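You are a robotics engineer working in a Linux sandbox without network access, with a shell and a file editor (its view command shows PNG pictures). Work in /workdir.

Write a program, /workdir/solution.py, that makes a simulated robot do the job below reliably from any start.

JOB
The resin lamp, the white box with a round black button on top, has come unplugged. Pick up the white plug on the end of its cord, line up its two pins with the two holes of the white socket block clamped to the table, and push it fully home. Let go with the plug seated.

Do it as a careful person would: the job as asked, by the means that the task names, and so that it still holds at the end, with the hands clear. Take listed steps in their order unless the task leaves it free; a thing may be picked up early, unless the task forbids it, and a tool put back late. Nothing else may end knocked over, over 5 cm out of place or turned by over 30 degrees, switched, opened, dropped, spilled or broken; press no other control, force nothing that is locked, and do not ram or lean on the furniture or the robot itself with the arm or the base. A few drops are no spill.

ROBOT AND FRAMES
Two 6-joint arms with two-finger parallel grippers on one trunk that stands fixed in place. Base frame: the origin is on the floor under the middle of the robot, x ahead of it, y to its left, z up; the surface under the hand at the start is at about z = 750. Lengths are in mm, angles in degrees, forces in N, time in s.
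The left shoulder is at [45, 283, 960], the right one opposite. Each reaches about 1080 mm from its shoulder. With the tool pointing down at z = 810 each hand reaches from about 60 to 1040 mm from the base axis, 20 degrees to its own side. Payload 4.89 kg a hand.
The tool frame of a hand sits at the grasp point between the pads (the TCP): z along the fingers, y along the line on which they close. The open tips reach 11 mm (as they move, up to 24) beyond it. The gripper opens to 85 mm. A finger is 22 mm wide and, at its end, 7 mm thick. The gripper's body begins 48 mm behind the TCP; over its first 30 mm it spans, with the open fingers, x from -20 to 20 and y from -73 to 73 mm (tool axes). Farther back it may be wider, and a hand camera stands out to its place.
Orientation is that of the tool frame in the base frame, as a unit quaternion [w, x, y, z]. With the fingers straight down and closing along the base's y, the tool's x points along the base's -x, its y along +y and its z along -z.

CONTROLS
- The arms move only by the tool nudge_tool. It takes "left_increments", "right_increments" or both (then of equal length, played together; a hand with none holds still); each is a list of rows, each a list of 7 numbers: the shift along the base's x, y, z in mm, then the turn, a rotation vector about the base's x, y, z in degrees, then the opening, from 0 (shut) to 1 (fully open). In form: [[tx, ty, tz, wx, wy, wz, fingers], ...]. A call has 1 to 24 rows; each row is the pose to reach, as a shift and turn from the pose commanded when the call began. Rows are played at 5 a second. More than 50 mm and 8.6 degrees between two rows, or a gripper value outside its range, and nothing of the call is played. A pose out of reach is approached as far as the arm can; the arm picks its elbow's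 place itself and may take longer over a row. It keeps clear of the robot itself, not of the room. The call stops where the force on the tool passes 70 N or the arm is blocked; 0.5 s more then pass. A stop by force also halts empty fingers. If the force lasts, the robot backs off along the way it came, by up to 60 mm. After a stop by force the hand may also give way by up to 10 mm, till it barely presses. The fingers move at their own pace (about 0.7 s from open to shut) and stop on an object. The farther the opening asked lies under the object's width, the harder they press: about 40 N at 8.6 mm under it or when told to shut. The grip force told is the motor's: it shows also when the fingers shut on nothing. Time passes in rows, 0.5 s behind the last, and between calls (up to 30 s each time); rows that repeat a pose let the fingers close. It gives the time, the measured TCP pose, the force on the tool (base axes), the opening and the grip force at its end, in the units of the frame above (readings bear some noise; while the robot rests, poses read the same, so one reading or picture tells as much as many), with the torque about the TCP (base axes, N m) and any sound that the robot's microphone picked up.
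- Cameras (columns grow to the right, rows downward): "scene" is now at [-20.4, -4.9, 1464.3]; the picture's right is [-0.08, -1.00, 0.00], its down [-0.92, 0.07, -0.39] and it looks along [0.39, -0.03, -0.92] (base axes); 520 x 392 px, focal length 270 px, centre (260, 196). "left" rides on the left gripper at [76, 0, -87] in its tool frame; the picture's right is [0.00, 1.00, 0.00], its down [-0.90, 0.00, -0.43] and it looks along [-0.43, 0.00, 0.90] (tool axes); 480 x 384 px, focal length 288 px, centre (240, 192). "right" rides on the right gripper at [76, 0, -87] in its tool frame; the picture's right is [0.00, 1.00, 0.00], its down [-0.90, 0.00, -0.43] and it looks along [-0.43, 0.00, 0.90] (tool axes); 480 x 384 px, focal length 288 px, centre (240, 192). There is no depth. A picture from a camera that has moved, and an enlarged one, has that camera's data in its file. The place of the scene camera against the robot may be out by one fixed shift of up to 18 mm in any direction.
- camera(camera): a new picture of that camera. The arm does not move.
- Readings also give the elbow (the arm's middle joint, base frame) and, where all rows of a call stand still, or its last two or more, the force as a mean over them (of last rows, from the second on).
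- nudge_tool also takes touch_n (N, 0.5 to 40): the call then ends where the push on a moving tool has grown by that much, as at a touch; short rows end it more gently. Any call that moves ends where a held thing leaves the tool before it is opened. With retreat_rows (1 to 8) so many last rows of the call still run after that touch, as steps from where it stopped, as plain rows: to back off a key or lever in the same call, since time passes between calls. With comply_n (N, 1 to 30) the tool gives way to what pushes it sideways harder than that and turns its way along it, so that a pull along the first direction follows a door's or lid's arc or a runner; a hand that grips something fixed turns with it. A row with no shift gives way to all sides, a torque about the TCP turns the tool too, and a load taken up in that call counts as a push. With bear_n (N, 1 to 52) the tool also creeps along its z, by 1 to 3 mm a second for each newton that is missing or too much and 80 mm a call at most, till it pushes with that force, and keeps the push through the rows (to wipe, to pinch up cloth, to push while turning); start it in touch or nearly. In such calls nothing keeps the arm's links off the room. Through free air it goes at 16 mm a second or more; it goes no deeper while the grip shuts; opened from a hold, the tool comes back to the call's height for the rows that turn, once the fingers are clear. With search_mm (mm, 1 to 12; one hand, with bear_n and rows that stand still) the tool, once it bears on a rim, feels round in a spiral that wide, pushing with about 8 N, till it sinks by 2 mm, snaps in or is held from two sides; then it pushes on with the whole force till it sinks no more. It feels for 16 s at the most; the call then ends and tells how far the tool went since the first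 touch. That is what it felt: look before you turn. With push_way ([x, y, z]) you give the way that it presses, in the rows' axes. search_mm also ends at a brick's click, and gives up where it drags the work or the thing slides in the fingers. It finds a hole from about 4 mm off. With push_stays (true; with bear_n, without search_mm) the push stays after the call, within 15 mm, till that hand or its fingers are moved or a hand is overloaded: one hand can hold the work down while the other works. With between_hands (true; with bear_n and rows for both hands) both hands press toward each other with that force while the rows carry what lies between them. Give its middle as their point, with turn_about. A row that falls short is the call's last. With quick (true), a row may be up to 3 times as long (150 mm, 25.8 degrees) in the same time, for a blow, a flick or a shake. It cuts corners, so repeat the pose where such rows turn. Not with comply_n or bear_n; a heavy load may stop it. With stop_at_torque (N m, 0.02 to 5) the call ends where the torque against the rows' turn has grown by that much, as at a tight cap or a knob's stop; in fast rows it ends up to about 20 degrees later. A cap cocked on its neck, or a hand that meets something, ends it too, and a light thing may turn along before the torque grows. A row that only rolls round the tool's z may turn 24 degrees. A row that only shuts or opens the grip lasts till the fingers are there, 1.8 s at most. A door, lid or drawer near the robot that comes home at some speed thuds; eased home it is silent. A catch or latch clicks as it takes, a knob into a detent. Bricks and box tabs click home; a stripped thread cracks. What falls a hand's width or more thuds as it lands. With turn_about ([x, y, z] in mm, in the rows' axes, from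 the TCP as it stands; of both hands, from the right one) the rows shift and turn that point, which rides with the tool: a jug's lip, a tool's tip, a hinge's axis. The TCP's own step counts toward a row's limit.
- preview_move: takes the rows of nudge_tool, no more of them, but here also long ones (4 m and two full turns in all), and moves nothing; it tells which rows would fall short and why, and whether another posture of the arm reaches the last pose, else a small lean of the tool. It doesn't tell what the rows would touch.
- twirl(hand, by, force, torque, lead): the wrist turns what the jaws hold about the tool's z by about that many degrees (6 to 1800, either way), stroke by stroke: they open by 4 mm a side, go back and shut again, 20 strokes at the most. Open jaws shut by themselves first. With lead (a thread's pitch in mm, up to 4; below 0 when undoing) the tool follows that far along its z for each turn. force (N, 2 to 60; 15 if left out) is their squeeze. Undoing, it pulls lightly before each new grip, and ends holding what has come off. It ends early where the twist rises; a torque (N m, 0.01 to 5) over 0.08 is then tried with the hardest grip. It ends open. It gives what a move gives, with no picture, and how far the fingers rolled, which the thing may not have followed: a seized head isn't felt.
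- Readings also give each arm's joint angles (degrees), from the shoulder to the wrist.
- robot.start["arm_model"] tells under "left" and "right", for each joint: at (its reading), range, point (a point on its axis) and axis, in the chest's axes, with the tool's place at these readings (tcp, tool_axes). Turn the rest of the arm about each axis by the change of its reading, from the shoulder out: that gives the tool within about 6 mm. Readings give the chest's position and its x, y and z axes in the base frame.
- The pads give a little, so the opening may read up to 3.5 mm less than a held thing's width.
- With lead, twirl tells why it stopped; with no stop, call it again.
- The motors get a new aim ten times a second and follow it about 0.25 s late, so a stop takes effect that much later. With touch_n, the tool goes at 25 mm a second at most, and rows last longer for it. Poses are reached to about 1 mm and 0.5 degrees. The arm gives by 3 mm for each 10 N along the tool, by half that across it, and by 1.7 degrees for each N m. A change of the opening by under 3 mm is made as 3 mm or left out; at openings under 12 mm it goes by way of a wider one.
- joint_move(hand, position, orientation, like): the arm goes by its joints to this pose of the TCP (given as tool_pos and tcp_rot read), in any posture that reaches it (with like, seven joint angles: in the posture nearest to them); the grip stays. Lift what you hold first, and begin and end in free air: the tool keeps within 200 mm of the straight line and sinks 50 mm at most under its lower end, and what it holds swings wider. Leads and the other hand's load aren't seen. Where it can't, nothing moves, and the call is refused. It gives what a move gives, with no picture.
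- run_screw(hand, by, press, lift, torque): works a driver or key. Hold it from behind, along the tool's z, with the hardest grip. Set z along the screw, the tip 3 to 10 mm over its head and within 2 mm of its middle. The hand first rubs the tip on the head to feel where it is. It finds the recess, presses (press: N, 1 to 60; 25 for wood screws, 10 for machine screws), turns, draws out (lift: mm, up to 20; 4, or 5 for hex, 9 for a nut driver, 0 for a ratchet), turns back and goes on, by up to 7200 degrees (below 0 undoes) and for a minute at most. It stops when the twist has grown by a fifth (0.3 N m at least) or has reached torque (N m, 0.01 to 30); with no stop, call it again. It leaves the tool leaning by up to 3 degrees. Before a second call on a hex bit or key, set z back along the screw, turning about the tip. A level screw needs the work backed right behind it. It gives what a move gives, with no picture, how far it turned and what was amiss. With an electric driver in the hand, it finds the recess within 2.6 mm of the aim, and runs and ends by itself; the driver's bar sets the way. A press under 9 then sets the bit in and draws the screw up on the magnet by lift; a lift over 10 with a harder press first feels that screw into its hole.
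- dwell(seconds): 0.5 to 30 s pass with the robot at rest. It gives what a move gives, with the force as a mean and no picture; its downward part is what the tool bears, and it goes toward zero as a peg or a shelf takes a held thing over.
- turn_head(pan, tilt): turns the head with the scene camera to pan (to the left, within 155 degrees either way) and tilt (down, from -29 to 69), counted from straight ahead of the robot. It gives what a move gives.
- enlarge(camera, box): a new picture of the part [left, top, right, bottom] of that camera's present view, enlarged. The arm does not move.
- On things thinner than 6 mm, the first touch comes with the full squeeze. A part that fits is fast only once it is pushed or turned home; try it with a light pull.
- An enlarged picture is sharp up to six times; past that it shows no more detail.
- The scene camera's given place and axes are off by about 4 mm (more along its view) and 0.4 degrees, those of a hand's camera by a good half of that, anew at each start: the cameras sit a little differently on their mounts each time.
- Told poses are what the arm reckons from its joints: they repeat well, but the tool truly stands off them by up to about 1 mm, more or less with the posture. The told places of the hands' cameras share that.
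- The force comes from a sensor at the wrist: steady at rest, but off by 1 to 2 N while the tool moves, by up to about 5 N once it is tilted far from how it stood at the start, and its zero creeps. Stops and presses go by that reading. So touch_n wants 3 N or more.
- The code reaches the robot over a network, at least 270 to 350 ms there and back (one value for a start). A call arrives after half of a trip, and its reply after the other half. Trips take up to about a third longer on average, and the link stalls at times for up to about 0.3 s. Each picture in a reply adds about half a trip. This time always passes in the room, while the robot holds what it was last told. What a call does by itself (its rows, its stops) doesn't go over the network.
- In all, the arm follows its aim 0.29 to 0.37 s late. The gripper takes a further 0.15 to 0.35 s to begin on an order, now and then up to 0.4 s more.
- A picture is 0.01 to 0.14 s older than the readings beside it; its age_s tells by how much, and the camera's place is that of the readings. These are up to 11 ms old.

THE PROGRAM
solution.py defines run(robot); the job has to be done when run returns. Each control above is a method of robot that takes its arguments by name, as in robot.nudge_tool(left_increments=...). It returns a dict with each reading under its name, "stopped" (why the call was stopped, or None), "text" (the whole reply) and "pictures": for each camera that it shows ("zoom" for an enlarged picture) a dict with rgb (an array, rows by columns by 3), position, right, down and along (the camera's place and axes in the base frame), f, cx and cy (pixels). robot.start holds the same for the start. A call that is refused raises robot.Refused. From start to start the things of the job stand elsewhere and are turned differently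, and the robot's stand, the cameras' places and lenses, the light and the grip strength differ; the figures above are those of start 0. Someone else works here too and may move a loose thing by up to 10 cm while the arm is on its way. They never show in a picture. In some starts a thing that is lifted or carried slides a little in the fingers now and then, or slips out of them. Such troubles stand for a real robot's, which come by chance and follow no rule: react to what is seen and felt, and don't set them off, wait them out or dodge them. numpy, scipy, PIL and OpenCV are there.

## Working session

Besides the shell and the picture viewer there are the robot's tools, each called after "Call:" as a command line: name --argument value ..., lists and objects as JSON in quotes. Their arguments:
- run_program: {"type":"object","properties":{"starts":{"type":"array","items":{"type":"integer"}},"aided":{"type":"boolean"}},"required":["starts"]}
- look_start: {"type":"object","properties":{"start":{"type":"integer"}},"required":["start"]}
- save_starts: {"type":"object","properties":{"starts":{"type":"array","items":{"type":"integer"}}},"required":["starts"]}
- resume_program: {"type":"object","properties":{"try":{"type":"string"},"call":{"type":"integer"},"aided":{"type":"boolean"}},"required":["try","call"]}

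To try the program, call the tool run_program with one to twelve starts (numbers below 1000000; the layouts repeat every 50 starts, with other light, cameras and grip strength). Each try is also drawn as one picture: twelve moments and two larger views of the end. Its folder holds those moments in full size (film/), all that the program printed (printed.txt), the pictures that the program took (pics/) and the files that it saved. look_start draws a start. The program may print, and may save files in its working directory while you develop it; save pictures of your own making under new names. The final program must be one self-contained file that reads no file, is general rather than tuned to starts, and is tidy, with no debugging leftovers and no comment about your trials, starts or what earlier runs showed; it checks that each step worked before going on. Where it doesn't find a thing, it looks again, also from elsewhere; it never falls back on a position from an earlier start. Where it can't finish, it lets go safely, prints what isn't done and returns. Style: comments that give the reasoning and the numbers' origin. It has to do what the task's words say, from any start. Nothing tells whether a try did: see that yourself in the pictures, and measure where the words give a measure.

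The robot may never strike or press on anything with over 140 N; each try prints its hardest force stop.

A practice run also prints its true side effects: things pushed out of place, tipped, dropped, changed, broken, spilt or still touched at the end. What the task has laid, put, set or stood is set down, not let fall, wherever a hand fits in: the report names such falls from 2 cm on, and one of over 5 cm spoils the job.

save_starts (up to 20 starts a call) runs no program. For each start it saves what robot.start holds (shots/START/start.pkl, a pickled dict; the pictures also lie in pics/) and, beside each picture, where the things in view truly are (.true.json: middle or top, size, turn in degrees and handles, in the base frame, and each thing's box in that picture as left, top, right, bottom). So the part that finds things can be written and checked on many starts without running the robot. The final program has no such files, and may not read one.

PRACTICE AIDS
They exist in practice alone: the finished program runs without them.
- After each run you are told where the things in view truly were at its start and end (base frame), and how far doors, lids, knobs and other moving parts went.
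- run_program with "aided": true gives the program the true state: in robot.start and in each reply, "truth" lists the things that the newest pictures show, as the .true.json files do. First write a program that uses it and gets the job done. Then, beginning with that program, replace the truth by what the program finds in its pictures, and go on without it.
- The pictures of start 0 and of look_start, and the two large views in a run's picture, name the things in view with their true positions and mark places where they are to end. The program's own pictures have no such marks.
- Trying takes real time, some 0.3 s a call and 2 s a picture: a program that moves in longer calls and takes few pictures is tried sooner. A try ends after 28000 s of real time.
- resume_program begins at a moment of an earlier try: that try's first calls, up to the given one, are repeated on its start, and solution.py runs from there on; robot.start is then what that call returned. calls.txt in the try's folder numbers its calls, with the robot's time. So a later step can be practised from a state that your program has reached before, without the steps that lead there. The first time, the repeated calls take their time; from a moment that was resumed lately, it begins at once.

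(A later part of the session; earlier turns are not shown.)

```bash
cd /workdir && cat build.sh && wc -l src/*.py && cat src/a_head.py src/g_hand.py
```

```text
#!/bin/sh
# ./build.sh        -> final program;  ./build.sh dev/trace.py -> with the development trace
cd /workdir && cat src/*.py "$@" > solution.py && python -m py_compile solution.py && wc -l solution.py
  117 src/a_head.py
  186 src/b_view.py
   68 src/c_socket.py
  150 src/d_plug.py
   62 src/e_cord.py
   77 src/f_room.py
  105 src/g_hand.py
  189 src/h_plan.py
  349 src/i_job.py
 1303 total
"""Plug the resin lamp's plug into the socket block.

The left hand finds the socket and the plug, picks the plug up, carries it low
over the table and pushes it home. The right hand is a second pair of eyes: it
looks at the plug and the holes from the side. Places are found by fitting the
things' outlines to the edges in the pictures. Lengths in mm, angles in degrees.
"""
import functools
import heapq
import itertools
from collections import namedtuple

import cv2
import numpy as np
from scipy import ndimage
from scipy.spatial import KDTree
from scipy.spatial.transform import Rotation

X, Y, Z = np.eye(3)
TABLE_Z = 750.0                      # from the task sheet; refined by the socket's height

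# The plug, measured in close-ups. Its frame lies in the middle of the body:
# x along the line of the pins, the cord leaves at -y, the pins point to -z.
BODY = np.array([18.0, 20.0, 12.0])  # half sizes
ROUNDING = 6.2
SLEEVE_RADIUS = 5.4                  # the strain relief round the cord
CORD_END = np.array([0.0, -34.0, 2.0])
PIN_X, PIN_RADIUS, PIN_LENGTH = 9.5, 2.4, 19.0

# The socket, measured likewise. Its frame lies between the holes, on the face:
# y along the holes, x toward the block's short end, which faces the table.
RING_RADIUS, HOLE_RADIUS = 24.85, 2.86
FACE_HEIGHT = 43.0
SOCKET_BOXES = (((-41, -41, -43), (41, 41, 0)),      # face plate
                ((-65, -49, -43), (45, 49, -9)))     # block under it

DOWN = np.diag([-1.0, 1.0, -1.0])    # fingers down, closing along the base's y


# ---------------------------------------------------------------- geometry

def turn(vector):
    """Rotation matrix (or matrices) of a rotation vector in degrees."""
    return Rotation.from_rotvec(vector, degrees=True).as_matrix()


def turn_vector(matrix):
    return Rotation.from_matrix(matrix).as_rotvec(degrees=True)


def unit(vectors):
    return vectors / np.maximum(np.linalg.norm(vectors, axis=-1, keepdims=True), 1e-9)


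def heading(vector):
    return np.degrees(np.arctan2(vector[1], vector[0]))


def wrap(angle):
    return (angle + 180) % 360 - 180


def grid(*axes):
    """All combinations of the axes' values, one to a row."""
    return np.stack(np.meshgrid(*axes, indexing="ij"), -1).reshape(-1, len(axes)).astype(float)


def circle(radius, count):
    angle = np.linspace(0, 2 * np.pi, count, endpoint=False)
    return radius * np.stack([np.cos(angle), np.sin(angle), 0 * angle], 1)


def box_points(low, high, step):
    """Points on the surface of a box, no farther apart than step."""
    points = grid(*[np.linspace(a, b, int(np.ceil((b - a) / step)) + 1) for a, b in zip(low, high)])
    return points[(np.isclose(points, low) | np.isclose(points, high)).any(1)]


class Pose(namedtuple("Pose", "p R")):
    """A frame: its place p and the matrix R of its axes."""

    def __call__(self, points):
        return np.asarray(points) @ self.R.T + self.p

    def __matmul__(self, other):
        return Pose(self(other.p), self.R @ other.R)

    def inverse(self):
        return Pose(-self.p @ self.R, self.R.T)

    def moved(self, shift, rotation=(0, 0, 0)):
        """Shifted, and turned about its own origin; both in the parent's axes."""
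        return Pose(self.p + shift, turn(rotation) @ self.R)

    def gap(self, other):
        """Distance and angle to another pose."""
        return np.linalg.norm(self.p - other.p), np.linalg.norm(turn_vector(self.R @ other.R.T))


def plug_parts():
    """The convex parts of the plug (body, sleeve, two pins) as clouds of corner points."""
    up, round_ = grid(*[np.linspace(0, np.pi / 2, 5)] * 2).T
    corner = np.stack([np.cos(round_) * np.cos(up), np.sin(round_) * np.cos(up), np.sin(up)], 1)
    body = np.concatenate([sign * (BODY - ROUNDING + ROUNDING * corner)
                           for sign in grid(*[(-1, 1)] * 3)])
    rim = circle(SLEEVE_RADIUS, 20)[:, [0, 2, 1]] + CORD_END
    pin = np.concatenate([circle(radius, 12) - (BODY[2] + length) * Z for radius, length in
                          ((PIN_RADIUS, 0), (PIN_RADIUS, PIN_LENGTH - 2.5), (1.2, PIN_LENGTH))])
    return (np.unique(body.round(3), axis=0), np.concatenate([rim, rim * [1, 0, 1] - BODY * Y]),
            (pin - PIN_X * X, pin + PIN_X * X))


BODY_POINTS, SLEEVE_POINTS, PINS = plug_parts()
PIN_MIDDLE = -(BODY[2] + PIN_LENGTH) * Z      # midway between the two tips
PLUG_POINTS = np.concatenate([box_points(-BODY, BODY, 6), SLEEVE_POINTS[::2], *PINS])
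PLUG_BOX = PLUG_POINTS.min(0), PLUG_POINTS.max(0)



# ---------------------------------------------------------------- moving and looking

WRIST_RANGE = 166.0      # the last joint turns 175 degrees either way from the arm's heading


class Trouble(Exception):
    """A step did not work out; the text says which."""


def tool_axes(angles):
    """The tool's axes from its lean (x and y of a rotation vector) and its spin about the vertical."""
    return turn(angles * (X + Y)) @ turn(angles * Z) @ DOWN


def enlarged(robot, camera, view, point, reach):
    """A close picture of all within reach of a point; view is the camera as it stands."""
    half = np.clip(reach * view.scale(point) / view.size[1], 1 / 12, 0.5) * view.size    # sharp up to six times
    low = np.clip(view.project(point) - half, 0, view.size - 2 * half)
    box = [int(round(edge)) for edge in (*low, *(low + 2 * half))]
    return View(robot.enlarge(camera=camera, box=box)["pictures"]["zoom"], view.mount)


class Hand:
    """One arm with its gripper and its camera."""

    def __init__(self, robot, side):
        self.robot, self.side = robot, side
        self.shoulder = np.array([45.0, 283.0 if side == "left" else -283.0, 960.0])
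        self.read(robot.start)
        self.opening = self.width
        self.view = View(robot.start["pictures"][side], np.zeros(6))
        self.camera = self.pose.inverse() @ self.view.told

    def read(self, reply):
        w, x, y, z = reply[self.side + "_tcp_rot"]
        self.pose = Pose(np.array(reply[self.side + "_tool_pos"], float),
                         Rotation.from_quat([x, y, z, w]).as_matrix())
        self.force = np.array(reply[self.side + "_ft_force"], float)
        self.width = reply[self.side + "_gripper_width"]
        self.stopped, self.text = reply["stopped"], reply["text"]

    def facing(self, point):
        return heading(point - self.shoulder)

    def angles(self, pose):
        """The inverse of tool_axes, with the spin counted the way that the wrist can turn."""
        down = pose.R[:, 2]
        lean = unit(np.cross(down, Z)) * np.degrees(np.arccos(np.clip(-down[2], -1, 1)))
        spin = heading((turn(-lean) @ pose.R @ DOWN)[:, 0])
        return lean + (self.facing(pose.p) + wrap(spin - self.facing(pose.p))) * Z

    def can_spin_to(self, pose):
        return abs(self.angles(pose)[2] - self.facing(pose.p)) < WRIST_RANGE

    def line(self, start, end, pivot=np.zeros(3), step=40.0):
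        """Poses after start up to end; the tool's point pivot goes straight. Steps stay within a row's limits."""
        first, last = self.angles(start), self.angles(end)
        way = end(pivot) - start(pivot)
        count = int(max(np.linalg.norm(way) / step, np.abs(last - first)[2] / 7.5 + np.hypot(*(last - first)[:2]) / 7.5)) + 1
        poses = []
        for share in np.arange(1, count + 1) / count:
            axes = tool_axes(first + share * (last - first))
            poses.append(Pose(start(pivot) + share * way - axes @ pivot, axes))
        return poses

    def rows(self, poses):
        """A call's rows for these poses. They count from the measured pose, so errors don't add up."""
        return {self.side + "_increments": [
            [*map(float, pose.p - self.pose.p), *map(float, turn_vector(pose.R @ self.pose.R.T)),
             min(self.opening / 85, 1.0)] for pose in poses]}

    def play(self, poses, **options):
        self.read(self.robot.nudge_tool(**self.rows(poses), **options))

    def can_reach(self, target):
        """Whether the arm gets to a pose from above: near the trunk it cannot lean every way."""
        before = target.moved(-60 * target.R[:, 2])
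        # Every sixth pose of the way makes sure that the wrist is turned the right way round.
        way = self.line(self.pose, before.moved(100 * Z))[::-6][::-1]
        return "short" not in self.robot.preview_move(**self.rows([*way, before, target]))["text"]

    def move(self, target, pivot=np.zeros(3), step=40.0, **options):
        """Go straight to a pose, and tell whether the tool got there."""
        poses = self.line(self.pose, target, pivot, step)
        for first in range(0, len(poses), 21):       # 21 rows turn by less than half a turn
            rows = poses[first:first + 21]
            self.play(rows + rows[-1:], **options)   # the repeated row lets the arm catch up
            distance, angle = self.pose.gap(rows[-1])
            if self.stopped or distance > 5 or angle > 3:
                return False
        return True

    def grip(self, opening):
        self.opening = opening
        self.play([self.pose])

    def wide_view(self):
        picture = self.robot.camera(camera=self.side)["pictures"][self.side]
        return View(picture, self.view.mount).hide(self.pose, finger_boxes(self.width))

    def close_view(self, point, reach):
        self.view.told = self.pose @ self.camera
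        return enlarged(self.robot, self.side, self.view, point, reach)
```

```bash
cd /workdir && cat src/h_plan.py
```

```text
# ---------------------------------------------------------------- choosing a grasp

# tool: the tool's pose in the plug's frame; width: of what the pads hold; opening: on the way in.
Grasp = namedtuple("Grasp", "tool width opening cost")
# pick: the tool's pose; goal: where the plug is to go; seat: whether that is the socket.
Plan = namedtuple("Plan", "grasp pick goal seat")

HOVER = 4.0              # the pins' tips over the face before they go in
EASY_DEPTH = 12.0        # so far the pins go in with a light push
MOST_LEAN = 42.0         # beyond this the knuckles come lower than the finger tips


def holds():
    """Ways to hold the body: the width held, the point between the tips, the turn from upright, the cost."""
    # Across the two flat sides.
    for shift, pitch, depth in grid((0, -7, 7), np.arange(-180, 180, 10), (6, 1)):
        axes = turn(pitch * X) @ turn(90 * Z)
        cost = abs(shift) + 0.2 * min(abs(pitch), 60) + 3 * (6 - depth)
        yield 2 * BODY[0], shift * Y - depth * axes[:, 2], axes, cost
    # Across front and back, 1 mm clear of the sleeve: for a plug that lies on its side or close to something.
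    for side, tilt in grid((1, -1), np.arange(-30, 211, 15)):
        axes = turn(side * tilt * Y)
        depth = 8 - tilt / 3 * (0 < tilt < 45)       # keeps the pad's corner over the body's underside
        beside = side * np.sign(90 - tilt) * (SLEEVE_RADIUS + 12) * axes[:, 0] - depth * axes[:, 2]
        over = (SLEEVE_RADIUS + 1) * axes[:, 2]
        yield 2 * BODY[1], CORD_END * Z + (over if abs(tilt - 90) <= 45 else beside), axes, 8 + 0.3 * min(abs(tilt), 60)


def grasps():
    """Each hold with the hand either way round, and opened amply or barely."""
    for (width, tips, axes, cost), spin, (room, more) in itertools.product(
            holds(), (0, 180), ((22, 0), (14, 4), (8, 12))):
        tool = Pose(tips + tip_reach(width) * axes[:, 2], axes @ turn(spin * Z) @ DOWN)
        yield Grasp(tool, width, width + room, cost + more)


def plug_over(socket, cord_side, gap):
    """The plug lined up with the holes, its cord toward cord_side * x, its body this far over the face."""
    return socket @ Pose((BODY[2] + gap) * Z, turn(90 * cord_side * Z))


def lean_of(pose):
    return np.degrees(np.arccos(np.clip(-pose.R[2, 2], -1, 1)))


class Planner:
    """Chooses how to take the plug and which way round to put it in."""

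    def __init__(self, hand, socket, plug, plug_views, socket_views):
        self.hand, self.socket, self.plug = hand, socket, plug
        self.cord = cord = follow_cord(plug_views + socket_views, socket, plug)
        self.room = Room(plug_views, socket, plug, cord)
        # The whole cord is 310 mm long. The block may pin it down, which leaves a third of it free.
        cut_short = len(cord) * CORD_STEP < 220
        self.caught = (np.linalg.norm(plug.p - socket.p) < 200
                       and (cut_short or runs_under_block(plug_views + socket_views, socket)))
        self.loose = not (self.caught or cut_short)      # free, and seen all the way to the lamp
        # How far the cord leaves the plug to the left of the straight way to its other end.
        bearings = np.degrees(np.unwrap(np.arctan2(*(cord - plug.p).T[1::-1])))
        self.bulge = bearings[0] - bearings[-1]
        self.spot = self.free_spot()
        self.out_of_reach = []

    def turning_cost(self, pick, place, goal):
        """A free cord is to leave the plug within a right angle of the way to the lamp.

        With more it has to double back: it then tugs at the lamp and may get under
        the plug. Beyond a half turn it is wound into a loop.
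        """
        spin = self.hand.angles(place)[2] - self.hand.angles(pick)[2]
        swing = wrap(heading(self.cord[-1] - goal.p) - heading(self.cord[-1] - self.plug.p))
        wound = abs(self.bulge + spin - swing)
        return 0.02 * abs(spin) + 70 * (wound > 90) + 150 * (wound > 180) if self.loose else 0.1 * abs(spin)

    def picking_cost(self, grasp, pick):
        """Grows as the hand comes near things; infinite where it would meet the table or the block."""
        shut, open_ = pick(hand_points(grasp.width)), pick(hand_points(grasp.opening))
        points = np.concatenate([shut, open_, open_ - 20 * pick.R[:, 2]])
        gap = clearance(self.socket, points).min()
        if gap < 2:
            return np.inf
        near = self.room.clearance(points)
        cord = pick.inverse()(self.cord[2:])
        on_cord = sum((box_distance(cord, *box) < CORD_RADIUS).sum() for box in finger_boxes(grasp.opening))
        return 3 * max(7 - gap, 0) + 4 * max(12 - near.min(), 0) + 8 * np.sqrt((near < 3).sum()) + 8 * on_cord

    def seating_options(self, grasp, pick):
        """The ways round that the plug can go into the socket from this grasp, each with its cost."""
        for cord_side in (1, -1) if self.loose else (1,):
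            goal = plug_over(self.socket, cord_side, PIN_LENGTH - EASY_DEPTH)
            place = goal @ grasp.tool
            # A lean to the right would bring the hand between the plug and the other hand's camera.
            if lean_of(place) < 31 and place.R[1, 2] < 0.27 and self.hand.can_spin_to(place):
                yield 0.5 * lean_of(place) + self.turning_cost(pick, place, goal), goal, True

    def free_spot(self):
        """A place on the table near the plug, with room round it and within a caught cord's reach."""
        line = np.arange(-100, 101, 10)
        spots = self.plug.p * (X + Y) + grid(line, line, (self.socket.p[2] - FACE_HEIGHT + 5,))
        local = self.socket.inverse()(spots)
        # The block sits at the table's edge: behind its middle there is no table.
        room = np.min([box_distance(local, *SOCKET_BOXES[1]), self.room.clearance(spots), local[:, 0]], 0)
        stretch = np.maximum(np.linalg.norm(local[:, :2] - [45, 0], axis=1) - 65, 0) * self.caught
        return spots[np.argmax(np.minimum(room, 60) - stretch - 0.2 * np.linalg.norm(spots - self.plug.p, axis=1))]

    def righting_options(self, grasp, pick):
        """The plug set down at the free spot, as upright as this grasp allows and with a free cord unwound."""
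        righting = unit(np.cross(self.plug.R[:, 2], Z)) * np.degrees(np.arccos(self.plug.R[2, 2]))
        spin = np.clip(-self.bulge, -120, 120) if self.loose else 0
        if abs(self.hand.angles(pick)[2] + spin - self.hand.facing(self.spot)) > WRIST_RANGE - 20:
            return
        for share in np.linspace(1, 0.2, 9):
            axes = turn(spin * Z) @ turn(share * righting) @ self.plug.R
            goal = Pose(self.spot - (PLUG_POINTS @ axes[2]).min() * Z, axes)
            if lean_of(goal @ grasp.tool) < MOST_LEAN:
                yield 150 + (1 - share) * np.linalg.norm(righting), goal, False
                return

    def plan(self, failed):
        """The cheapest plan whose pick is unlike the tool poses that failed before."""
        options = []
        for grasp in grasps():
            pick = self.plug @ grasp.tool
            if lean_of(pick) < MOST_LEAN and self.hand.can_spin_to(pick):
                cost = grasp.cost + 0.3 * lean_of(pick) + sum(
                    40 * (distance < 15 and angle < 15) for distance, angle in map(pick.gap, failed))
                options += [(cost + more, Plan(grasp, pick, goal, seat)) for more, goal, seat in
                            (*self.seating_options(grasp, pick), *self.righting_options(grasp, pick))]
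        # Best first: the dearer checks are made only on an option that still leads the queue.
        queue = [(cost, number, False, plan) for number, (cost, plan) in enumerate(options)]
        heapq.heapify(queue)
        while queue and queue[0][0] < np.inf:
            cost, number, priced, plan = heapq.heappop(queue)
            place = plan.goal @ plan.grasp.tool
            if not priced:
                heapq.heappush(queue, (cost + self.picking_cost(plan.grasp, plan.pick), number, True, plan))
            elif (clearance(self.socket, place(hand_points(plan.grasp.opening))).min() > 1
                  and self.in_reach(plan.pick.moved(-5 * Z)) and self.in_reach(place.moved(-12 * Z))):
                return plan
        raise Trouble("there is no room for the hand round the plug")

    def in_reach(self, tool):
        """Ask the robot, unless a pose much like this one was out of its reach."""
        if any(np.linalg.norm(tool.p - other.p) < 30 and tool.R[:, 2] @ other.R[:, 2] > 0.995
               for other in self.out_of_reach):
            return False
        if not self.hand.can_reach(tool):
            self.out_of_reach.append(tool)
            return False
        return True

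    def sweeps_clear(self, start, end, held):
        """Whether the held plug and the hand pass the table and the block between two poses of the plug."""
        points = np.concatenate([held(PLUG_POINTS), hand_points(self.hand.width)])
        tools = self.hand.line(start @ held.inverse(), end @ held.inverse(), held(CORD_END), 6)
        # What is closer than 3 mm to begin with must just not come closer still.
        least = np.minimum(clearance(self.socket, (start @ held.inverse())(points)) - 0.5, 3)
        return all((clearance(self.socket, tool(points)) > least).all() for tool in tools)

    def route(self, held, hover, higher):
        """The plug's poses on its way to the holes. The cord must not get tight or lie over the face."""
        plug = self.hand.pose @ held

        def level_with(pose, other):
            return pose.moved((other(PLUG_POINTS)[:, 2].min() - pose(PLUG_POINTS)[:, 2].min()) * Z)

        if not self.caught:
            # Turn the plug in the air beside the block, where the cord can swing round, then come in with
            # the cord trailing. Stay high enough to lift it off the block and to pass over what is on the way.
            behind = -hover.R[:, 1]
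            aside = 90 * behind if behind @ self.socket.R[:, 0] > 0 else 30 * unit((self.cord[-1] - hover.p) * (X + Y))
            tops = self.room.tops
            in_way = KDTree(np.linspace(plug.p, hover.p + aside, 30)[:, :2]).query(tops[:, :2])[0] < 40
            height = np.clip(tops[in_way, 2].max(initial=0) + 10 - self.socket.p[2], 35, 65)
            stage = hover.moved(aside + (height + higher) * Z)
            return level_with(plug, stage), stage, hover.moved(6 * Z)
        # Little cord is free. So stay low, and keep the cord's end over the place where it comes out.
        stage = hover.moved(26 * self.socket.R[:, 0] + 2 * Z)
        line = np.arange(-48, 49, 8)
        tools = [self.hand.pose] + self.hand.line(self.hand.pose, stage @ held.inverse())
        lifted = [level_with(tool @ held, stage) for tool in tools[:len(tools) // 2:2]]
        ways = [pose.moved((stage(CORD_END) - pose(CORD_END)) * (X + Y) + shift)
                for pose in lifted for shift in grid(line, line, (0,))]
        # The stiff cord runs straight on for a little way from the sleeve.
        ways.sort(key=lambda way: np.linalg.norm(way(CORD_END - 12 * Y) - stage(CORD_END) * (X + Y) - TABLE_Z * Z))
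        return next((way for way in ways if self.sweeps_clear(plug, way, held) and self.sweeps_clear(way, stage, held)),
                    lifted[0]), stage
```

```bash
cd /workdir && cat src/i_job.py
```

```text
# ---------------------------------------------------------------- the job

SURVEY_HEIGHT = 205.0    # of the TCP over the table: above all that stands on the bench


class Job:
    def __init__(self, robot):
        self.robot = robot
        self.hand, self.observer = Hand(robot, "left"), Hand(robot, "right")
        self.socket, self.socket_views = None, []
        self.held = None                 # the plug's pose in the tool frame, while it is held
        self.watching = False            # whether the right hand is at its post beside the socket
        self.last_seen = []              # the plug's last known place, once there is one
        self.spot = None                 # where the plug can be set down
        self.stuck = False               # whether it is in the holes but won't go home
        self.failed = []                 # tool poses at which a pick went wrong

    # ------------------------------------------------------------ getting about

    def rise(self, hand, height=SURVEY_HEIGHT):
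        if hand.pose.p[2] < TABLE_Z + height - 5:
            hand.move(hand.pose.moved((TABLE_Z + height - hand.pose.p[2]) * Z))

    def travel(self, hand, target):
        """To a pose by way of the free air over the bench."""
        self.rise(hand)
        above = target.moved(max(TABLE_Z + SURVEY_HEIGHT - target.p[2], 0) * Z)
        return hand.move(above) and (above.p[2] == target.p[2] or hand.move(target, step=15, touch_n=6))

    def park_observer(self):
        """Out to the right, clear of the left arm and of the head's view."""
        if self.watching:
            self.rise(self.observer, 280)
        self.watching = False
        self.observer.move(Pose(self.observer.shoulder + [360, -320, 120], DOWN))

    def post_observer(self):
        """Put the right camera 330 mm beside the socket and 22 degrees up: it sees under the plug from there."""
        if not self.watching:
            along = turn(-22 * X) @ Y
            camera = Pose(self.socket.p + 20 * Z - 330 * along, np.stack([-X, np.cross(X, along), along], 1))
            self.watching = True
            if not self.travel(self.observer, camera @ self.observer.camera.inverse()):
                raise Trouble("the right hand did not get to where it sees the socket")

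    def circle_round(self, point, reach, step):
        """Wide and close pictures of a point from four sides: the camera sits 76 mm off the tool's axis."""
        hand = self.hand
        way = 1 if hand.angles(hand.pose)[2] < hand.facing(point) else -1
        wide, close = [], []
        for spin in range(-135, 136, step):
            axes = tool_axes((hand.facing(point) + way * spin) * Z)
            self.travel(hand, Pose(np.append(point[:2], TABLE_Z + SURVEY_HEIGHT), axes))
            wide.append(hand.wide_view())
            if spin % 90:
                close.append(hand.close_view(point, reach))
        return wide, close

    # ------------------------------------------------------------ finding things

    def measure_socket(self, guess):
        """Fit the socket and the left camera's mount together; whether that worked."""
        wide, close = self.circle_round(guess, 60, 90)
        faces = [face for face in (find_face(view, guess, 35) for view in close) if face]
        if not faces:
            return False
        # The socket is level. Its height and the camera's cannot be told apart, so the table's settles it.
        socket, support = fit(socket_outlines, short_end_forward(faces[0], wide), close, (5, 4, 2.5, 1.5, 0.8, 0.8),
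                              [5, 5, 0.8, 0.01, 0.01, 5], [2, 2, 3.5, 0.25, 0.25, 0.25])
        if support < GOOD_SUPPORT:
            self.hand.view.mount[:] = 0
            return False
        self.socket, self.socket_views = socket, wide
        return True

    def find_socket(self):
        for head in (None, (0, 60), (30, 60), (-30, 60), (0, 45)):
            if head:
                self.robot.turn_head(pan=head[0], tilt=head[1])
                self.travel(self.hand, Pose(self.hand.shoulder + [430, 200, 120], DOWN))
            scene = View(self.robot.camera(camera="scene")["pictures"]["scene"], np.zeros(6))
            for guess in socket_candidates(scene)[:3]:
                face = find_face(enlarged(self.robot, "scene", scene, guess, 90), guess, 50)
                if face and self.measure_socket(face.p):
                    return
        raise Trouble("the socket was not found")

    def likeliest_place(self, overview, rejected):
        """Look closely at each place where the plug may be; the one that looks most like it, or None."""
        line = np.arange(-30, 31, 2.5)
        # On the white block the plug makes no white lump of its own.
        on_block = self.socket(grid((-35, 15), (-22, 22), (20,)))
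        best, best_support = None, 0.65
        for guess in (*self.last_seen, *plug_candidates(overview, self.socket), *on_block):
            if (np.abs(overview.project(guess) - overview.centre) < overview.size / 2 - 15).all():
                body, support = find_body([self.hand.close_view(guess, 60)], guess + grid(line, line, (-10, 10)))
                if support > SURE_SUPPORT:
                    return body.p
                if support > best_support and all(np.linalg.norm(body.p - place) > 40 for place in rejected):
                    best, best_support = body.p, support
        return best

    def find_plug(self):
        """The plug's pose and the wide pictures of its surroundings."""
        hand = self.hand
        rejected = []
        # The lean turns the camera downward. The fingers hide the far side, so it stands well forward.
        lookouts = self.socket([(280, -60, 0), (120, -60, 0), (330, -200, 0), (200, 120, 0), (280, -60, 0)])
        for spot in (*(place + 120 * X for place in self.last_seen), *lookouts):
            self.travel(hand, Pose(np.append(spot[:2], TABLE_Z + 340), tool_axes(25 * Y)))
            overview = hand.wide_view()
            guess = self.likeliest_place(overview, rejected)
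            if guess is not None:
                wide, close = self.circle_round(guess, 55, 45)
                plug, support = find_plug(close, guess, self.socket.p[2] - FACE_HEIGHT)
                if support > GOOD_SUPPORT:
                    self.last_seen = [plug.p]
                    return plug, wide + [overview]
                rejected.append(guess)
        raise Trouble("the plug was not found")

    def socket_pair(self, plug):
        """Close pictures of a plug at the socket from both hands, each camera set true on the ring and the holes."""
        own, side = self.hand.close_view(plug.p - 5 * Z, 44), self.observer.close_view(self.socket.p + 22 * Z, 48)
        fingers = self.hand.pose, finger_boxes(self.hand.width)
        # The left camera's mount is known; what is left is the arm's own error of up to a millimetre.
        own.mount = own.mount.copy()
        fit(socket_outlines, self.socket, [own.hide(*fingers).hide(plug, [(-BODY, BODY)])], (2, 1.2, 0.8),
            FIXED, [0.7, 0.7, 0.7, 0.05, 0.05, 0.05])
        own.unhidden[:] = 1
        fit(socket_outlines, self.socket, [side.hide(*fingers)], (6, 3, 1.5, 0.8), FIXED, [2, 2, 2, 0.25, 0.25, 0.25])
        return [own, side]

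    def check_grip(self, grasp):
        """Measure anew how the plug sits in the fingers: it may slide, or turn between the pads."""
        hand = self.hand
        if hand.width < grasp.width - 6:
            self.held = None
            raise Trouble("the plug slipped out of the fingers")
        expected = hand.pose @ self.held
        views = self.socket_pair(expected) if self.watching else [hand.close_view(expected.p - 3 * Z, 40)]

        def fitted(guess):
            return fit(outlines_with_pins, guess, views, (4, 3, 2, 1.2, 0.8), [3, 3, 3, 6, 6, 6])

        plug, support = fitted(expected)
        if support < SURE_SUPPORT:
            # Flat pads let it shift only along their faces, and turn only about the line between them.
            line = np.arange(-14, 15, 2)
            centres = expected.p + grid(line, (0,), line) @ hand.pose.R.T
            turns = turn(grid(np.arange(-84, 85, 6)) * hand.pose.R[:, 1]) @ expected.R
            other, other_support = best_of(map(fitted, rough_poses(views, centres, turns, 4)))
            # It takes a clearly better fit to believe in a jump.
            if other_support > support + 0.08:
                plug, support = other, other_support
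        if support < 0.5:
            raise Trouble("the plug does not sit in the fingers as it should")
        self.held, self.last_seen = hand.pose.inverse() @ plug, [plug.p]
        return support

    # ------------------------------------------------------------ handling the plug

    def pick_up(self, plug, plan):
        hand, grasp = self.hand, plan.grasp
        hand.opening = grasp.opening
        if not self.travel(hand, plan.pick.moved(-60 * plan.pick.R[:, 2])):
            self.failed.append(plan.pick)
            raise Trouble("the hand did not get over the plug")
        # Someone may have moved the plug meanwhile.
        view = hand.close_view(plug.p, 45).hide(hand.pose, finger_boxes(hand.width))
        seen, support = fit(plug_outlines, plug, [view], (3, 2, 1.2, 0.8), [1.5, 1.5, 0.5, 1, 1, 2])
        if support < 0.55 or seen.gap(plug)[0] > 4:
            raise Trouble("the plug is no longer where it was")
        pick = seen @ grasp.tool
        if not hand.move(pick, step=10, touch_n=6):
            self.failed.append(plan.pick)
            raise Trouble("the fingers met something on the way to the plug")
        hand.grip(0)
        if not -5 < hand.width - grasp.width < 7:
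            self.failed.append(plan.pick)
            raise Trouble("the fingers did not close on the plug")
        self.held = hand.pose.inverse() @ seen
        self.check_grip(grasp)

    def bring(self, plug, grasp, most=10.0):
        """Move the held plug to a pose, its cord's end in a straight line, and check the grip."""
        target = plug @ self.held.inverse()
        arrived = self.hand.move(target, pivot=self.held(CORD_END), step=15, touch_n=most)
        self.check_grip(grasp)
        return arrived

    def carry(self, plan, planner):
        """Bring the plug near the holes. Where it is held back, measure the grip and go on from there."""
        hover = plan.goal.moved((EASY_DEPTH + HOVER) * Z)
        # A free cord may drag the lamp along; a caught one is stiff, and takes a firmer pull to bend.
        for number, force in enumerate((14, 14, 20, 20) if planner.caught else (7, 7, 7, 10)):
            if all(self.bring(pose, plan.grasp, force) for pose in planner.route(self.held, hover, 15 * number)):
                break
        else:
            raise Trouble("the cord or something else held the plug back")
        self.post_observer()
        self.check_grip(plan.grasp)

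    def line_up(self, plan):
        """Move the pins over the holes till both cameras agree that they are there."""
        hover = plan.goal.moved((EASY_DEPTH + HOVER) * Z)
        for _ in range(5):
            self.bring(hover, plan.grasp, 14)
            plug = self.hand.pose @ self.held
            if np.linalg.norm((plug(PIN_MIDDLE) - hover(PIN_MIDDLE))[:2]) < 0.8 and plug.gap(hover)[1] < 2:
                return

    def gap_under(self, plug):
        """How far the plug's body is from the face; infinite unless its pins are in the holes."""
        tips, middle = self.socket.inverse()(plug([PIN_MIDDLE, -BODY[2] * Z]))
        return middle[2] if tips[2] < -2.5 and np.linalg.norm(tips[:2]) < 8 else np.inf

    def push(self, force, **options):
        self.hand.play([self.hand.pose] * 8, bear_n=force, push_way=[0, 0, -1], **options)

    def insert(self, plan):
        """Feel the pins into the holes, and push as far as this grasp allows."""
        hand = self.hand
        for _ in range(3):
            self.line_up(plan)
            hand.move(hand.pose.moved(-(HOVER + EASY_DEPTH) * Z), step=2, touch_n=7)
            if self.gap_under(hand.pose @ self.held) == np.inf:
                self.push(15, search_mm=4)
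            self.check_grip(plan.grasp)
            if self.gap_under(hand.pose @ self.held) < np.inf:
                return self.push(40)
            hand.move(hand.pose.moved(HOVER * Z))
        raise Trouble("the pins did not go into the holes")

    def let_go(self, opening):
        """Open the fingers and draw them back along their length."""
        hand = self.hand
        hand.grip(opening)
        self.held = None
        hand.move(hand.pose.moved(-45 * hand.pose.R[:, 2]), step=15)

    def set_down(self):
        """Take the held plug to the free spot, lower it till it stands on something, and let go."""
        hand = self.hand
        points = hand.pose(self.held(PLUG_POINTS))
        across = (self.spot - points.mean(0)) * (X + Y)
        if np.linalg.norm(across) > 15:
            lifted = hand.pose.moved(max(self.socket.p[2] + 8 - points[:, 2].min(), 0) * Z)
            if hand.move(lifted, step=15, touch_n=20):
                hand.move(lifted.moved(across), step=15, touch_n=10)
        # A taut cord going slack feels like a touch too, so go on till the plug is down or is borne up.
        for _ in range(6):
            points = hand.pose(self.held(PLUG_POINTS))
            if clearance(self.socket, points).min() < 1.5 or hand.force[2] > 7:
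                break
            drop = points[:, 2].min() - (self.socket.p[2] - FACE_HEIGHT)
            hand.move(hand.pose.moved(-(drop + 2) * Z), step=5, touch_n=5)
        self.let_go(hand.width + 16)

    def seen_gap(self, goal):
        """Look from the side at the plug in the socket, with the left hand off it."""
        self.post_observer()
        views = [view.hide(self.hand.pose, finger_boxes(self.hand.width)) for view in self.socket_pair(goal)]
        plug, support = max((fit(plug_outlines, goal.moved(z * Z), views, (3, 2, 1.2, 0.8), [1, 1, 3, 3, 3, 2])
                             for z in (0, 4, 8, 12, 16)), key=lambda f: f[1])
        return self.gap_under(plug) if support > 0.55 else np.inf

    def press_home(self, gap):
        """Push on the plug's back with the shut finger tips."""
        hand = self.hand
        top = self.socket((gap + 2 * BODY[2] + tip_reach(0)) * Z)
        axes = tool_axes((-180 if hand.angles(hand.pose)[2] < -90 else 0) * Z)
        hand.opening = 0
        hand.move(Pose(top + 25 * Z, axes))
        hand.move(Pose(top - 4 * Z, axes), step=3, touch_n=5)
        self.push(42)
        hand.move(Pose(top + 50 * Z, axes), step=15)
        hand.grip(60)

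    def settle(self, plug):
        """With the fingers off the plug, look whether it is home, and press on it if it isn't."""
        for presses in range(3):
            gap = self.seen_gap(plug_over(self.socket, -np.sign(plug.R[:, 1] @ self.socket.R[:, 0]), 0))
            if gap == np.inf:
                raise Trouble("the plug did not stay in the socket")
            if gap < 1.2:
                return
            if presses < 2:
                self.press_home(gap)
        self.stuck = True
        raise Trouble("the plug did not go fully home")

    def attempt(self):
        """One go from looking for the plug to letting go of it; whether it is then home."""
        plug, views = self.find_plug()
        in_socket = self.gap_under(plug) < np.inf
        if self.stuck or not in_socket:
            planner = Planner(self.hand, self.socket, plug, views, self.socket_views)
            plan, self.spot = planner.plan(self.failed), planner.spot
            self.pick_up(plug, plan)
            self.stuck = False
            if in_socket:
                self.bring(plug.moved((PIN_LENGTH + HOVER) * Z), plan.grasp, 30)
            if not plan.seat:
                self.bring(plug.moved(25 * Z), plan.grasp)
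                self.bring(plan.goal.moved(25 * Z), plan.grasp)
                self.set_down()
                return False
            self.carry(plan, planner)
            self.insert(plan)
            self.let_go(plan.grasp.opening)
            plug = plan.goal
        self.settle(plug)
        return True

    def back_off(self):
        """Leave the plug standing somewhere, and take both hands away."""
        hand = self.hand
        if self.held is not None:
            self.set_down()
        elif hand.pose.p[2] < TABLE_Z + 130:
            self.let_go(max(hand.opening, hand.width + 12))
        self.rise(hand)
        self.park_observer()

    def do(self):
        self.park_observer()
        self.find_socket()
        for _ in range(6):
            try:
                if self.attempt():
                    return
            except (Trouble, self.robot.Refused) as trouble:
                print(f"Starting over: {trouble}.")
            self.back_off()
            self.hand.opening = 85
        raise Trouble("all attempts are used up")


def run(robot):
    job = Job(robot)
    try:
        job.do()
        print("The plug is home.")
    except (Trouble, robot.Refused) as trouble:
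        print(f"The plug is not in the socket: {trouble}.")
    job.back_off()
```

```bash
cd /workdir && cat src/b_view.py src/c_socket.py
```

```text
# ---------------------------------------------------------------- pictures

class View:
    """One picture with its camera.

    mount is the camera's deviation from its told place, in its own axes (three
    shifts, three angles). Views of one camera share the array, so that a fit
    which improves it improves them all.
    """

    def __init__(self, picture, mount):
        self.rgb = picture["rgb"]
        axes = np.stack([picture[name] for name in ("right", "down", "along")], 1)
        self.told = Pose(np.array(picture["position"], float), Rotation.from_matrix(axes).as_matrix())
        self.mount = mount
        self.f = picture["f"]
        self.centre = np.array([picture["cx"], picture["cy"]]) - 0.5    # of pixel middles
        self.size = np.array(self.rgb.shape[1::-1])
        # On a log scale an edge is as strong in shadow as in light.
        self.log = cv2.GaussianBlur(np.log(self.rgb.astype(np.float32) + 25), (0, 0), 0.9)
        self.grain = float(np.median(np.linalg.norm(self.log[:, 2:] - self.log[:, :-2], axis=2)))
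        self.unhidden = np.ones(self.rgb.shape[:2], np.uint8)

    @property
    def camera(self):
        return self.told @ Pose(self.mount[:3], turn(self.mount[3:]))

    def project(self, points):
        camera = self.camera
        seen = (points - camera.p) @ camera.R
        return self.centre + self.f * seen[..., :2] / np.maximum(seen[..., 2:], 1.0)

    def scale(self, points):
        """Pixels per mm at these points."""
        camera = self.camera
        return self.f / ((points - camera.p) @ camera.R[:, 2])

    def hide(self, frame, boxes):
        """Disregard the pixels that these boxes, grown by 1.5 mm, cover."""
        for low, high in np.array(boxes, float):
            corners = self.project(frame(grid(*zip(low - 1.5, high + 1.5))))
            cv2.fillConvexPoly(self.unhidden, cv2.convexHull(corners.astype(np.int32)), 0)
        return self

    def shows(self, pixels, margin=0):
        inside = np.clip(pixels, margin, self.size - 1 - margin)
        column, row = np.moveaxis(inside.astype(int), -1, 0)
        return (inside == pixels).all(-1) & (self.unhidden[row, column] > 0)

    def plan(self, image, centre, reach, step):
        """The image as seen from above on a level square; rows along x, columns along y."""
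        line = np.arange(-reach, reach + step / 2, step)
        points = (grid(line, line, (0,)) + centre).reshape(len(line), len(line), 3)
        pixels = self.project(points)
        return sample(image, pixels), self.shows(pixels), points


def sample(image, pixels):
    return cv2.remap(image, pixels.astype(np.float32), None, cv2.INTER_LINEAR,
                     borderMode=cv2.BORDER_REPLICATE)


def disc_mean(image, inner, outer):
    """Mean of the image over a ring (radii in pixels) round each pixel."""
    line = np.arange(-int(outer), int(outer) + 1)
    radius = np.hypot(*np.meshgrid(line, line))
    kernel = ((radius >= inner) & (radius <= outer)).astype(np.float32)
    return cv2.filter2D(image.astype(np.float32), -1, kernel / kernel.sum(), borderType=cv2.BORDER_REPLICATE)


def peaks(score, spacing, count):
    """Indices of the highest local maxima, best first."""
    found = np.argwhere((score == ndimage.maximum_filter(score, spacing)) & (score > 0))
    return [tuple(i) for i in found[np.argsort(-score[tuple(found.T)])][:count]]


def whiteness(view):
    """0 on the brown table, 1 on white plastic: they differ most in blue."""
    blue = view.log[..., 2]
    return np.clip((blue - np.percentile(blue, 45)) / 0.7, 0, 1).astype(np.float32)


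def nearest_edges(view, pixels, normals, reach, line):
    """Search along each normal for an edge (or, with line, for a thin dark line).

    Returns its offset in pixels and a weight from 0 (only grain) to 1.
    """
    steps = np.arange(-reach - 2, reach + 3.0)
    across = normals[:, ::-1] * [1, -1]
    profile = sum(sample(view.log, (pixels + k * across)[:, None] + steps[:, None] * normals[:, None])
                  for k in (-2, 0, 2)) / 3
    if line:
        grey = ndimage.gaussian_filter1d(profile.sum(2), 1.2, axis=1)
        strength = 3 * np.maximum(grey[:, 2:] + grey[:, :-2] - 2 * grey[:, 1:-1], 0)
    else:
        strength = np.linalg.norm(profile[:, 2:] - profile[:, :-2], axis=2)
    before, here, after = strength[:, :-2], strength[:, 1:-1], strength[:, 2:]
    steps = steps[2:-2]
    floor = 3 * view.grain
    # Strength saturates, so that a faint edge nearby can beat a glaring one far off.
    merit = here / (here + floor) * ((here >= before) & (here >= after))
    best = np.argmax(merit * np.exp(-0.5 * (steps / reach) ** 2), axis=1)
    before, here, after, merit = (a[np.arange(len(best)), best] for a in (before, here, after, merit))
    fraction = np.clip(0.5 * (before - after) / (before - 2 * here + after - 1e-9), -0.5, 0.5)
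    return steps[best] + fraction, np.clip((merit - 0.2) / 0.4, 0, 1)


# Points of a model that should lie on edges, with their normals in the picture.
Outline = namedtuple("Outline", "points normals line")


def outline_of(view, pose, cloud, spacing):
    """Evenly spaced points on the silhouette of a convex part, and that polygon."""
    pixels = view.project(pose(cloud))
    hull = cv2.convexHull(pixels.astype(np.float32), returnPoints=False)[:, 0]
    ring = np.append(hull, hull[0])
    sides = np.diff(pixels[ring], axis=0)
    length = np.append(0, np.cumsum(np.linalg.norm(sides, axis=1)))
    at = np.arange(0.5 * spacing, length[-1], spacing)
    points = np.stack([np.interp(at, length, column) for column in cloud[ring].T], 1)
    normals = unit(sides[np.searchsorted(length, at) - 1])[:, ::-1] * [1, -1]
    return Outline(points, normals, False), pixels[hull]


def visible_part(view, pose, outline, covers=()):
    """The outline without the points that the picture doesn't show or that lie in or near the covering polygons."""
    pixels = view.project(pose(outline.points))
    keep = view.shows(pixels, 4)
    for polygon in covers:
        inward = unit(np.roll(polygon, -1, 0) - polygon)[:, ::-1] * [-1, 1]
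        keep &= (pixels @ inward.T - (polygon * inward).sum(1)).min(1) < -3
    return Outline(outline.points[keep], outline.normals[keep], outline.line)


def fit(outlines_of, pose, views, reaches, pose_spread, mount_spread=None):
    """Move a model until its outlines lie on the pictures' edges.

    reaches (mm) say how far each round searches. pose_spread is what is known
    beforehand (standard deviations of three shifts and three angles); with
    mount_spread the views' common camera mount is fitted too. Returns the pose
    and the share of the outline that lies on edges.
    """
    mount = views[0].mount
    first_pose, first_mount = pose, mount.copy()
    known = 1 / np.concatenate([pose_spread, () if mount_spread is None else mount_spread]) ** 2

    def changed(change):
        if mount_spread is not None:
            mount[:] = first_mount + change[6:]
        return first_pose.moved(change[:3], change[3:6])

    change, support = np.zeros(len(known)), 0.0
    for reach in reaches:
        pose = changed(change)
        matches = []
        for view in views:
            scale = view.scale(pose.p)
            for outline in outlines_of(view, pose):
                if len(outline.points):
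                    pixels = view.project(pose(outline.points))
                    offset, weight = nearest_edges(view, pixels, outline.normals,
                                                   max(2, round(reach * scale)), outline.line)
                    matches.append((view, outline, pixels + offset[:, None] * outline.normals, scale, weight))
        if not matches:
            return pose, 0.0

        def misses(change):
            pose = changed(change)
            return np.concatenate([((view.project(pose(outline.points)) - edge) * outline.normals).sum(1) / scale
                                   for view, outline, edge, scale, _ in matches])

        weight = np.concatenate([match[-1] for match in matches])
        miss = misses(change)
        slope = np.stack([(misses(change + 0.01 * e) - miss) / 0.01 for e in np.eye(len(change))], 1)
        step = np.zeros(len(change))
        for width in (1, 0.5, 0.35, 0.25, 0.25):
            # Stray edges lose their say as the width shrinks. A true edge counts as good
            # to 0.3 mm: it is sharper than that, but neighbours share their errors.
            say = weight / (1 + ((miss + slope @ step) / (width * reach)) ** 2) ** 2 / 0.3 ** 2
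            step = -np.linalg.solve(slope.T @ (slope * say[:, None]) + np.diag(known),
                                    slope.T @ (say * miss) + known * change)
        change = change + step
        support = float(np.mean(weight * (np.abs(miss + slope @ step) < 0.35)))
    return changed(change), support


# ---------------------------------------------------------------- the socket

def socket_outlines(view, pose):
    """The printed ring and the rims of the two holes."""
    found = []
    for points, line in ((circle(RING_RADIUS, 72), True),
                         (circle(HOLE_RADIUS, 16) + PIN_X * Y, False),
                         (circle(HOLE_RADIUS, 16) - PIN_X * Y, False)):
        pixels = view.project(pose(points))
        normals = unit(np.roll(pixels, -1, 0) - np.roll(pixels, 1, 0))[:, ::-1] * [1, -1]
        found.append(visible_part(view, pose, Outline(points, normals, line)))
    return found


def socket_candidates(view):
    """White patches of the block's size in a wide picture, likeliest first."""
    step = 4.0
    white, shown, points = view.plan(whiteness(view), [500, 0, TABLE_Z + FACE_HEIGHT], 700, step)
    white = white * shown
    score = disc_mean(white, 0, 40 / step) - disc_mean(white, 70 / step, 90 / step)
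    return [points[i] for i in peaks(score, 15, 6) if score[i] > 0.25]


def find_face(view, guess, reach):
    """The socket's pose to about a millimetre from one close picture, or None."""
    step = 0.5
    grey, shown, points = view.plan(view.log.mean(2), guess, reach + 70, step)
    # How much darker each pixel is than its surroundings, for features up to 9 mm wide.
    dark = cv2.morphologyEx(grey, cv2.MORPH_BLACKHAT, np.ones((19, 19), np.uint8)) * shown
    thin = np.minimum(cv2.morphologyEx(grey, cv2.MORPH_BLACKHAT, np.ones((7, 7), np.uint8)) * shown, 0.08)
    r = RING_RADIUS / step
    ring = disc_mean(thin, r - 1.5, r + 1.5) - np.maximum(disc_mean(thin, r + 4, r + 8),
                                                         disc_mean(thin, r - 8, r - 4))
    ring *= np.linalg.norm(points - guess, axis=2) <= reach
    hole = disc_mean(dark, 0, 2 / step)
    angles = np.arange(0, 180.0, 2)
    around = circle(PIN_X / step, 2 * len(angles))[:, :2]
    best, best_score = None, 0.0
    for index in peaks(ring, 9, 4):
        darkness = ndimage.map_coordinates(hole, (index + around).T, order=1).reshape(2, -1)
        # One hole is enough, as the cord may lie over the other.
        k = np.argmax(darkness.sum(0))
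        score = ring[index] * darkness[:, k].sum()
        if ring[index] > 0.008 and darkness[:, k].max() > 0.4 and score > best_score:
            best, best_score = Pose(points[index], turn((angles[k] - 90) * Z)), score
    return best


def short_end_forward(face, views):
    """The socket's pose with x toward the block's short end: the long end is white 55 mm out."""
    strip = grid(np.linspace(50, 60, 4), np.linspace(-40, 40, 17), (-9,))
    poses = face, face.moved(np.zeros(3), 180 * Z)
    return min(poses, key=lambda pose: sum(sample(whiteness(view), view.project(pose(strip))[None]).mean()
                                           for view in views))



def box_distance(points, low, high):
    """Distance of each point from a box; below zero inside."""
    outside = np.maximum(low - points, points - high)
    return np.linalg.norm(np.maximum(outside, 0), axis=-1) + np.minimum(outside.max(-1), 0)


def clearance(socket, points):
    """Distance of each point from the table and the socket block."""
    local = socket.inverse()(points)
    return np.min([local[..., 2] + FACE_HEIGHT] + [box_distance(local, *box) for box in SOCKET_BOXES], 0)
```

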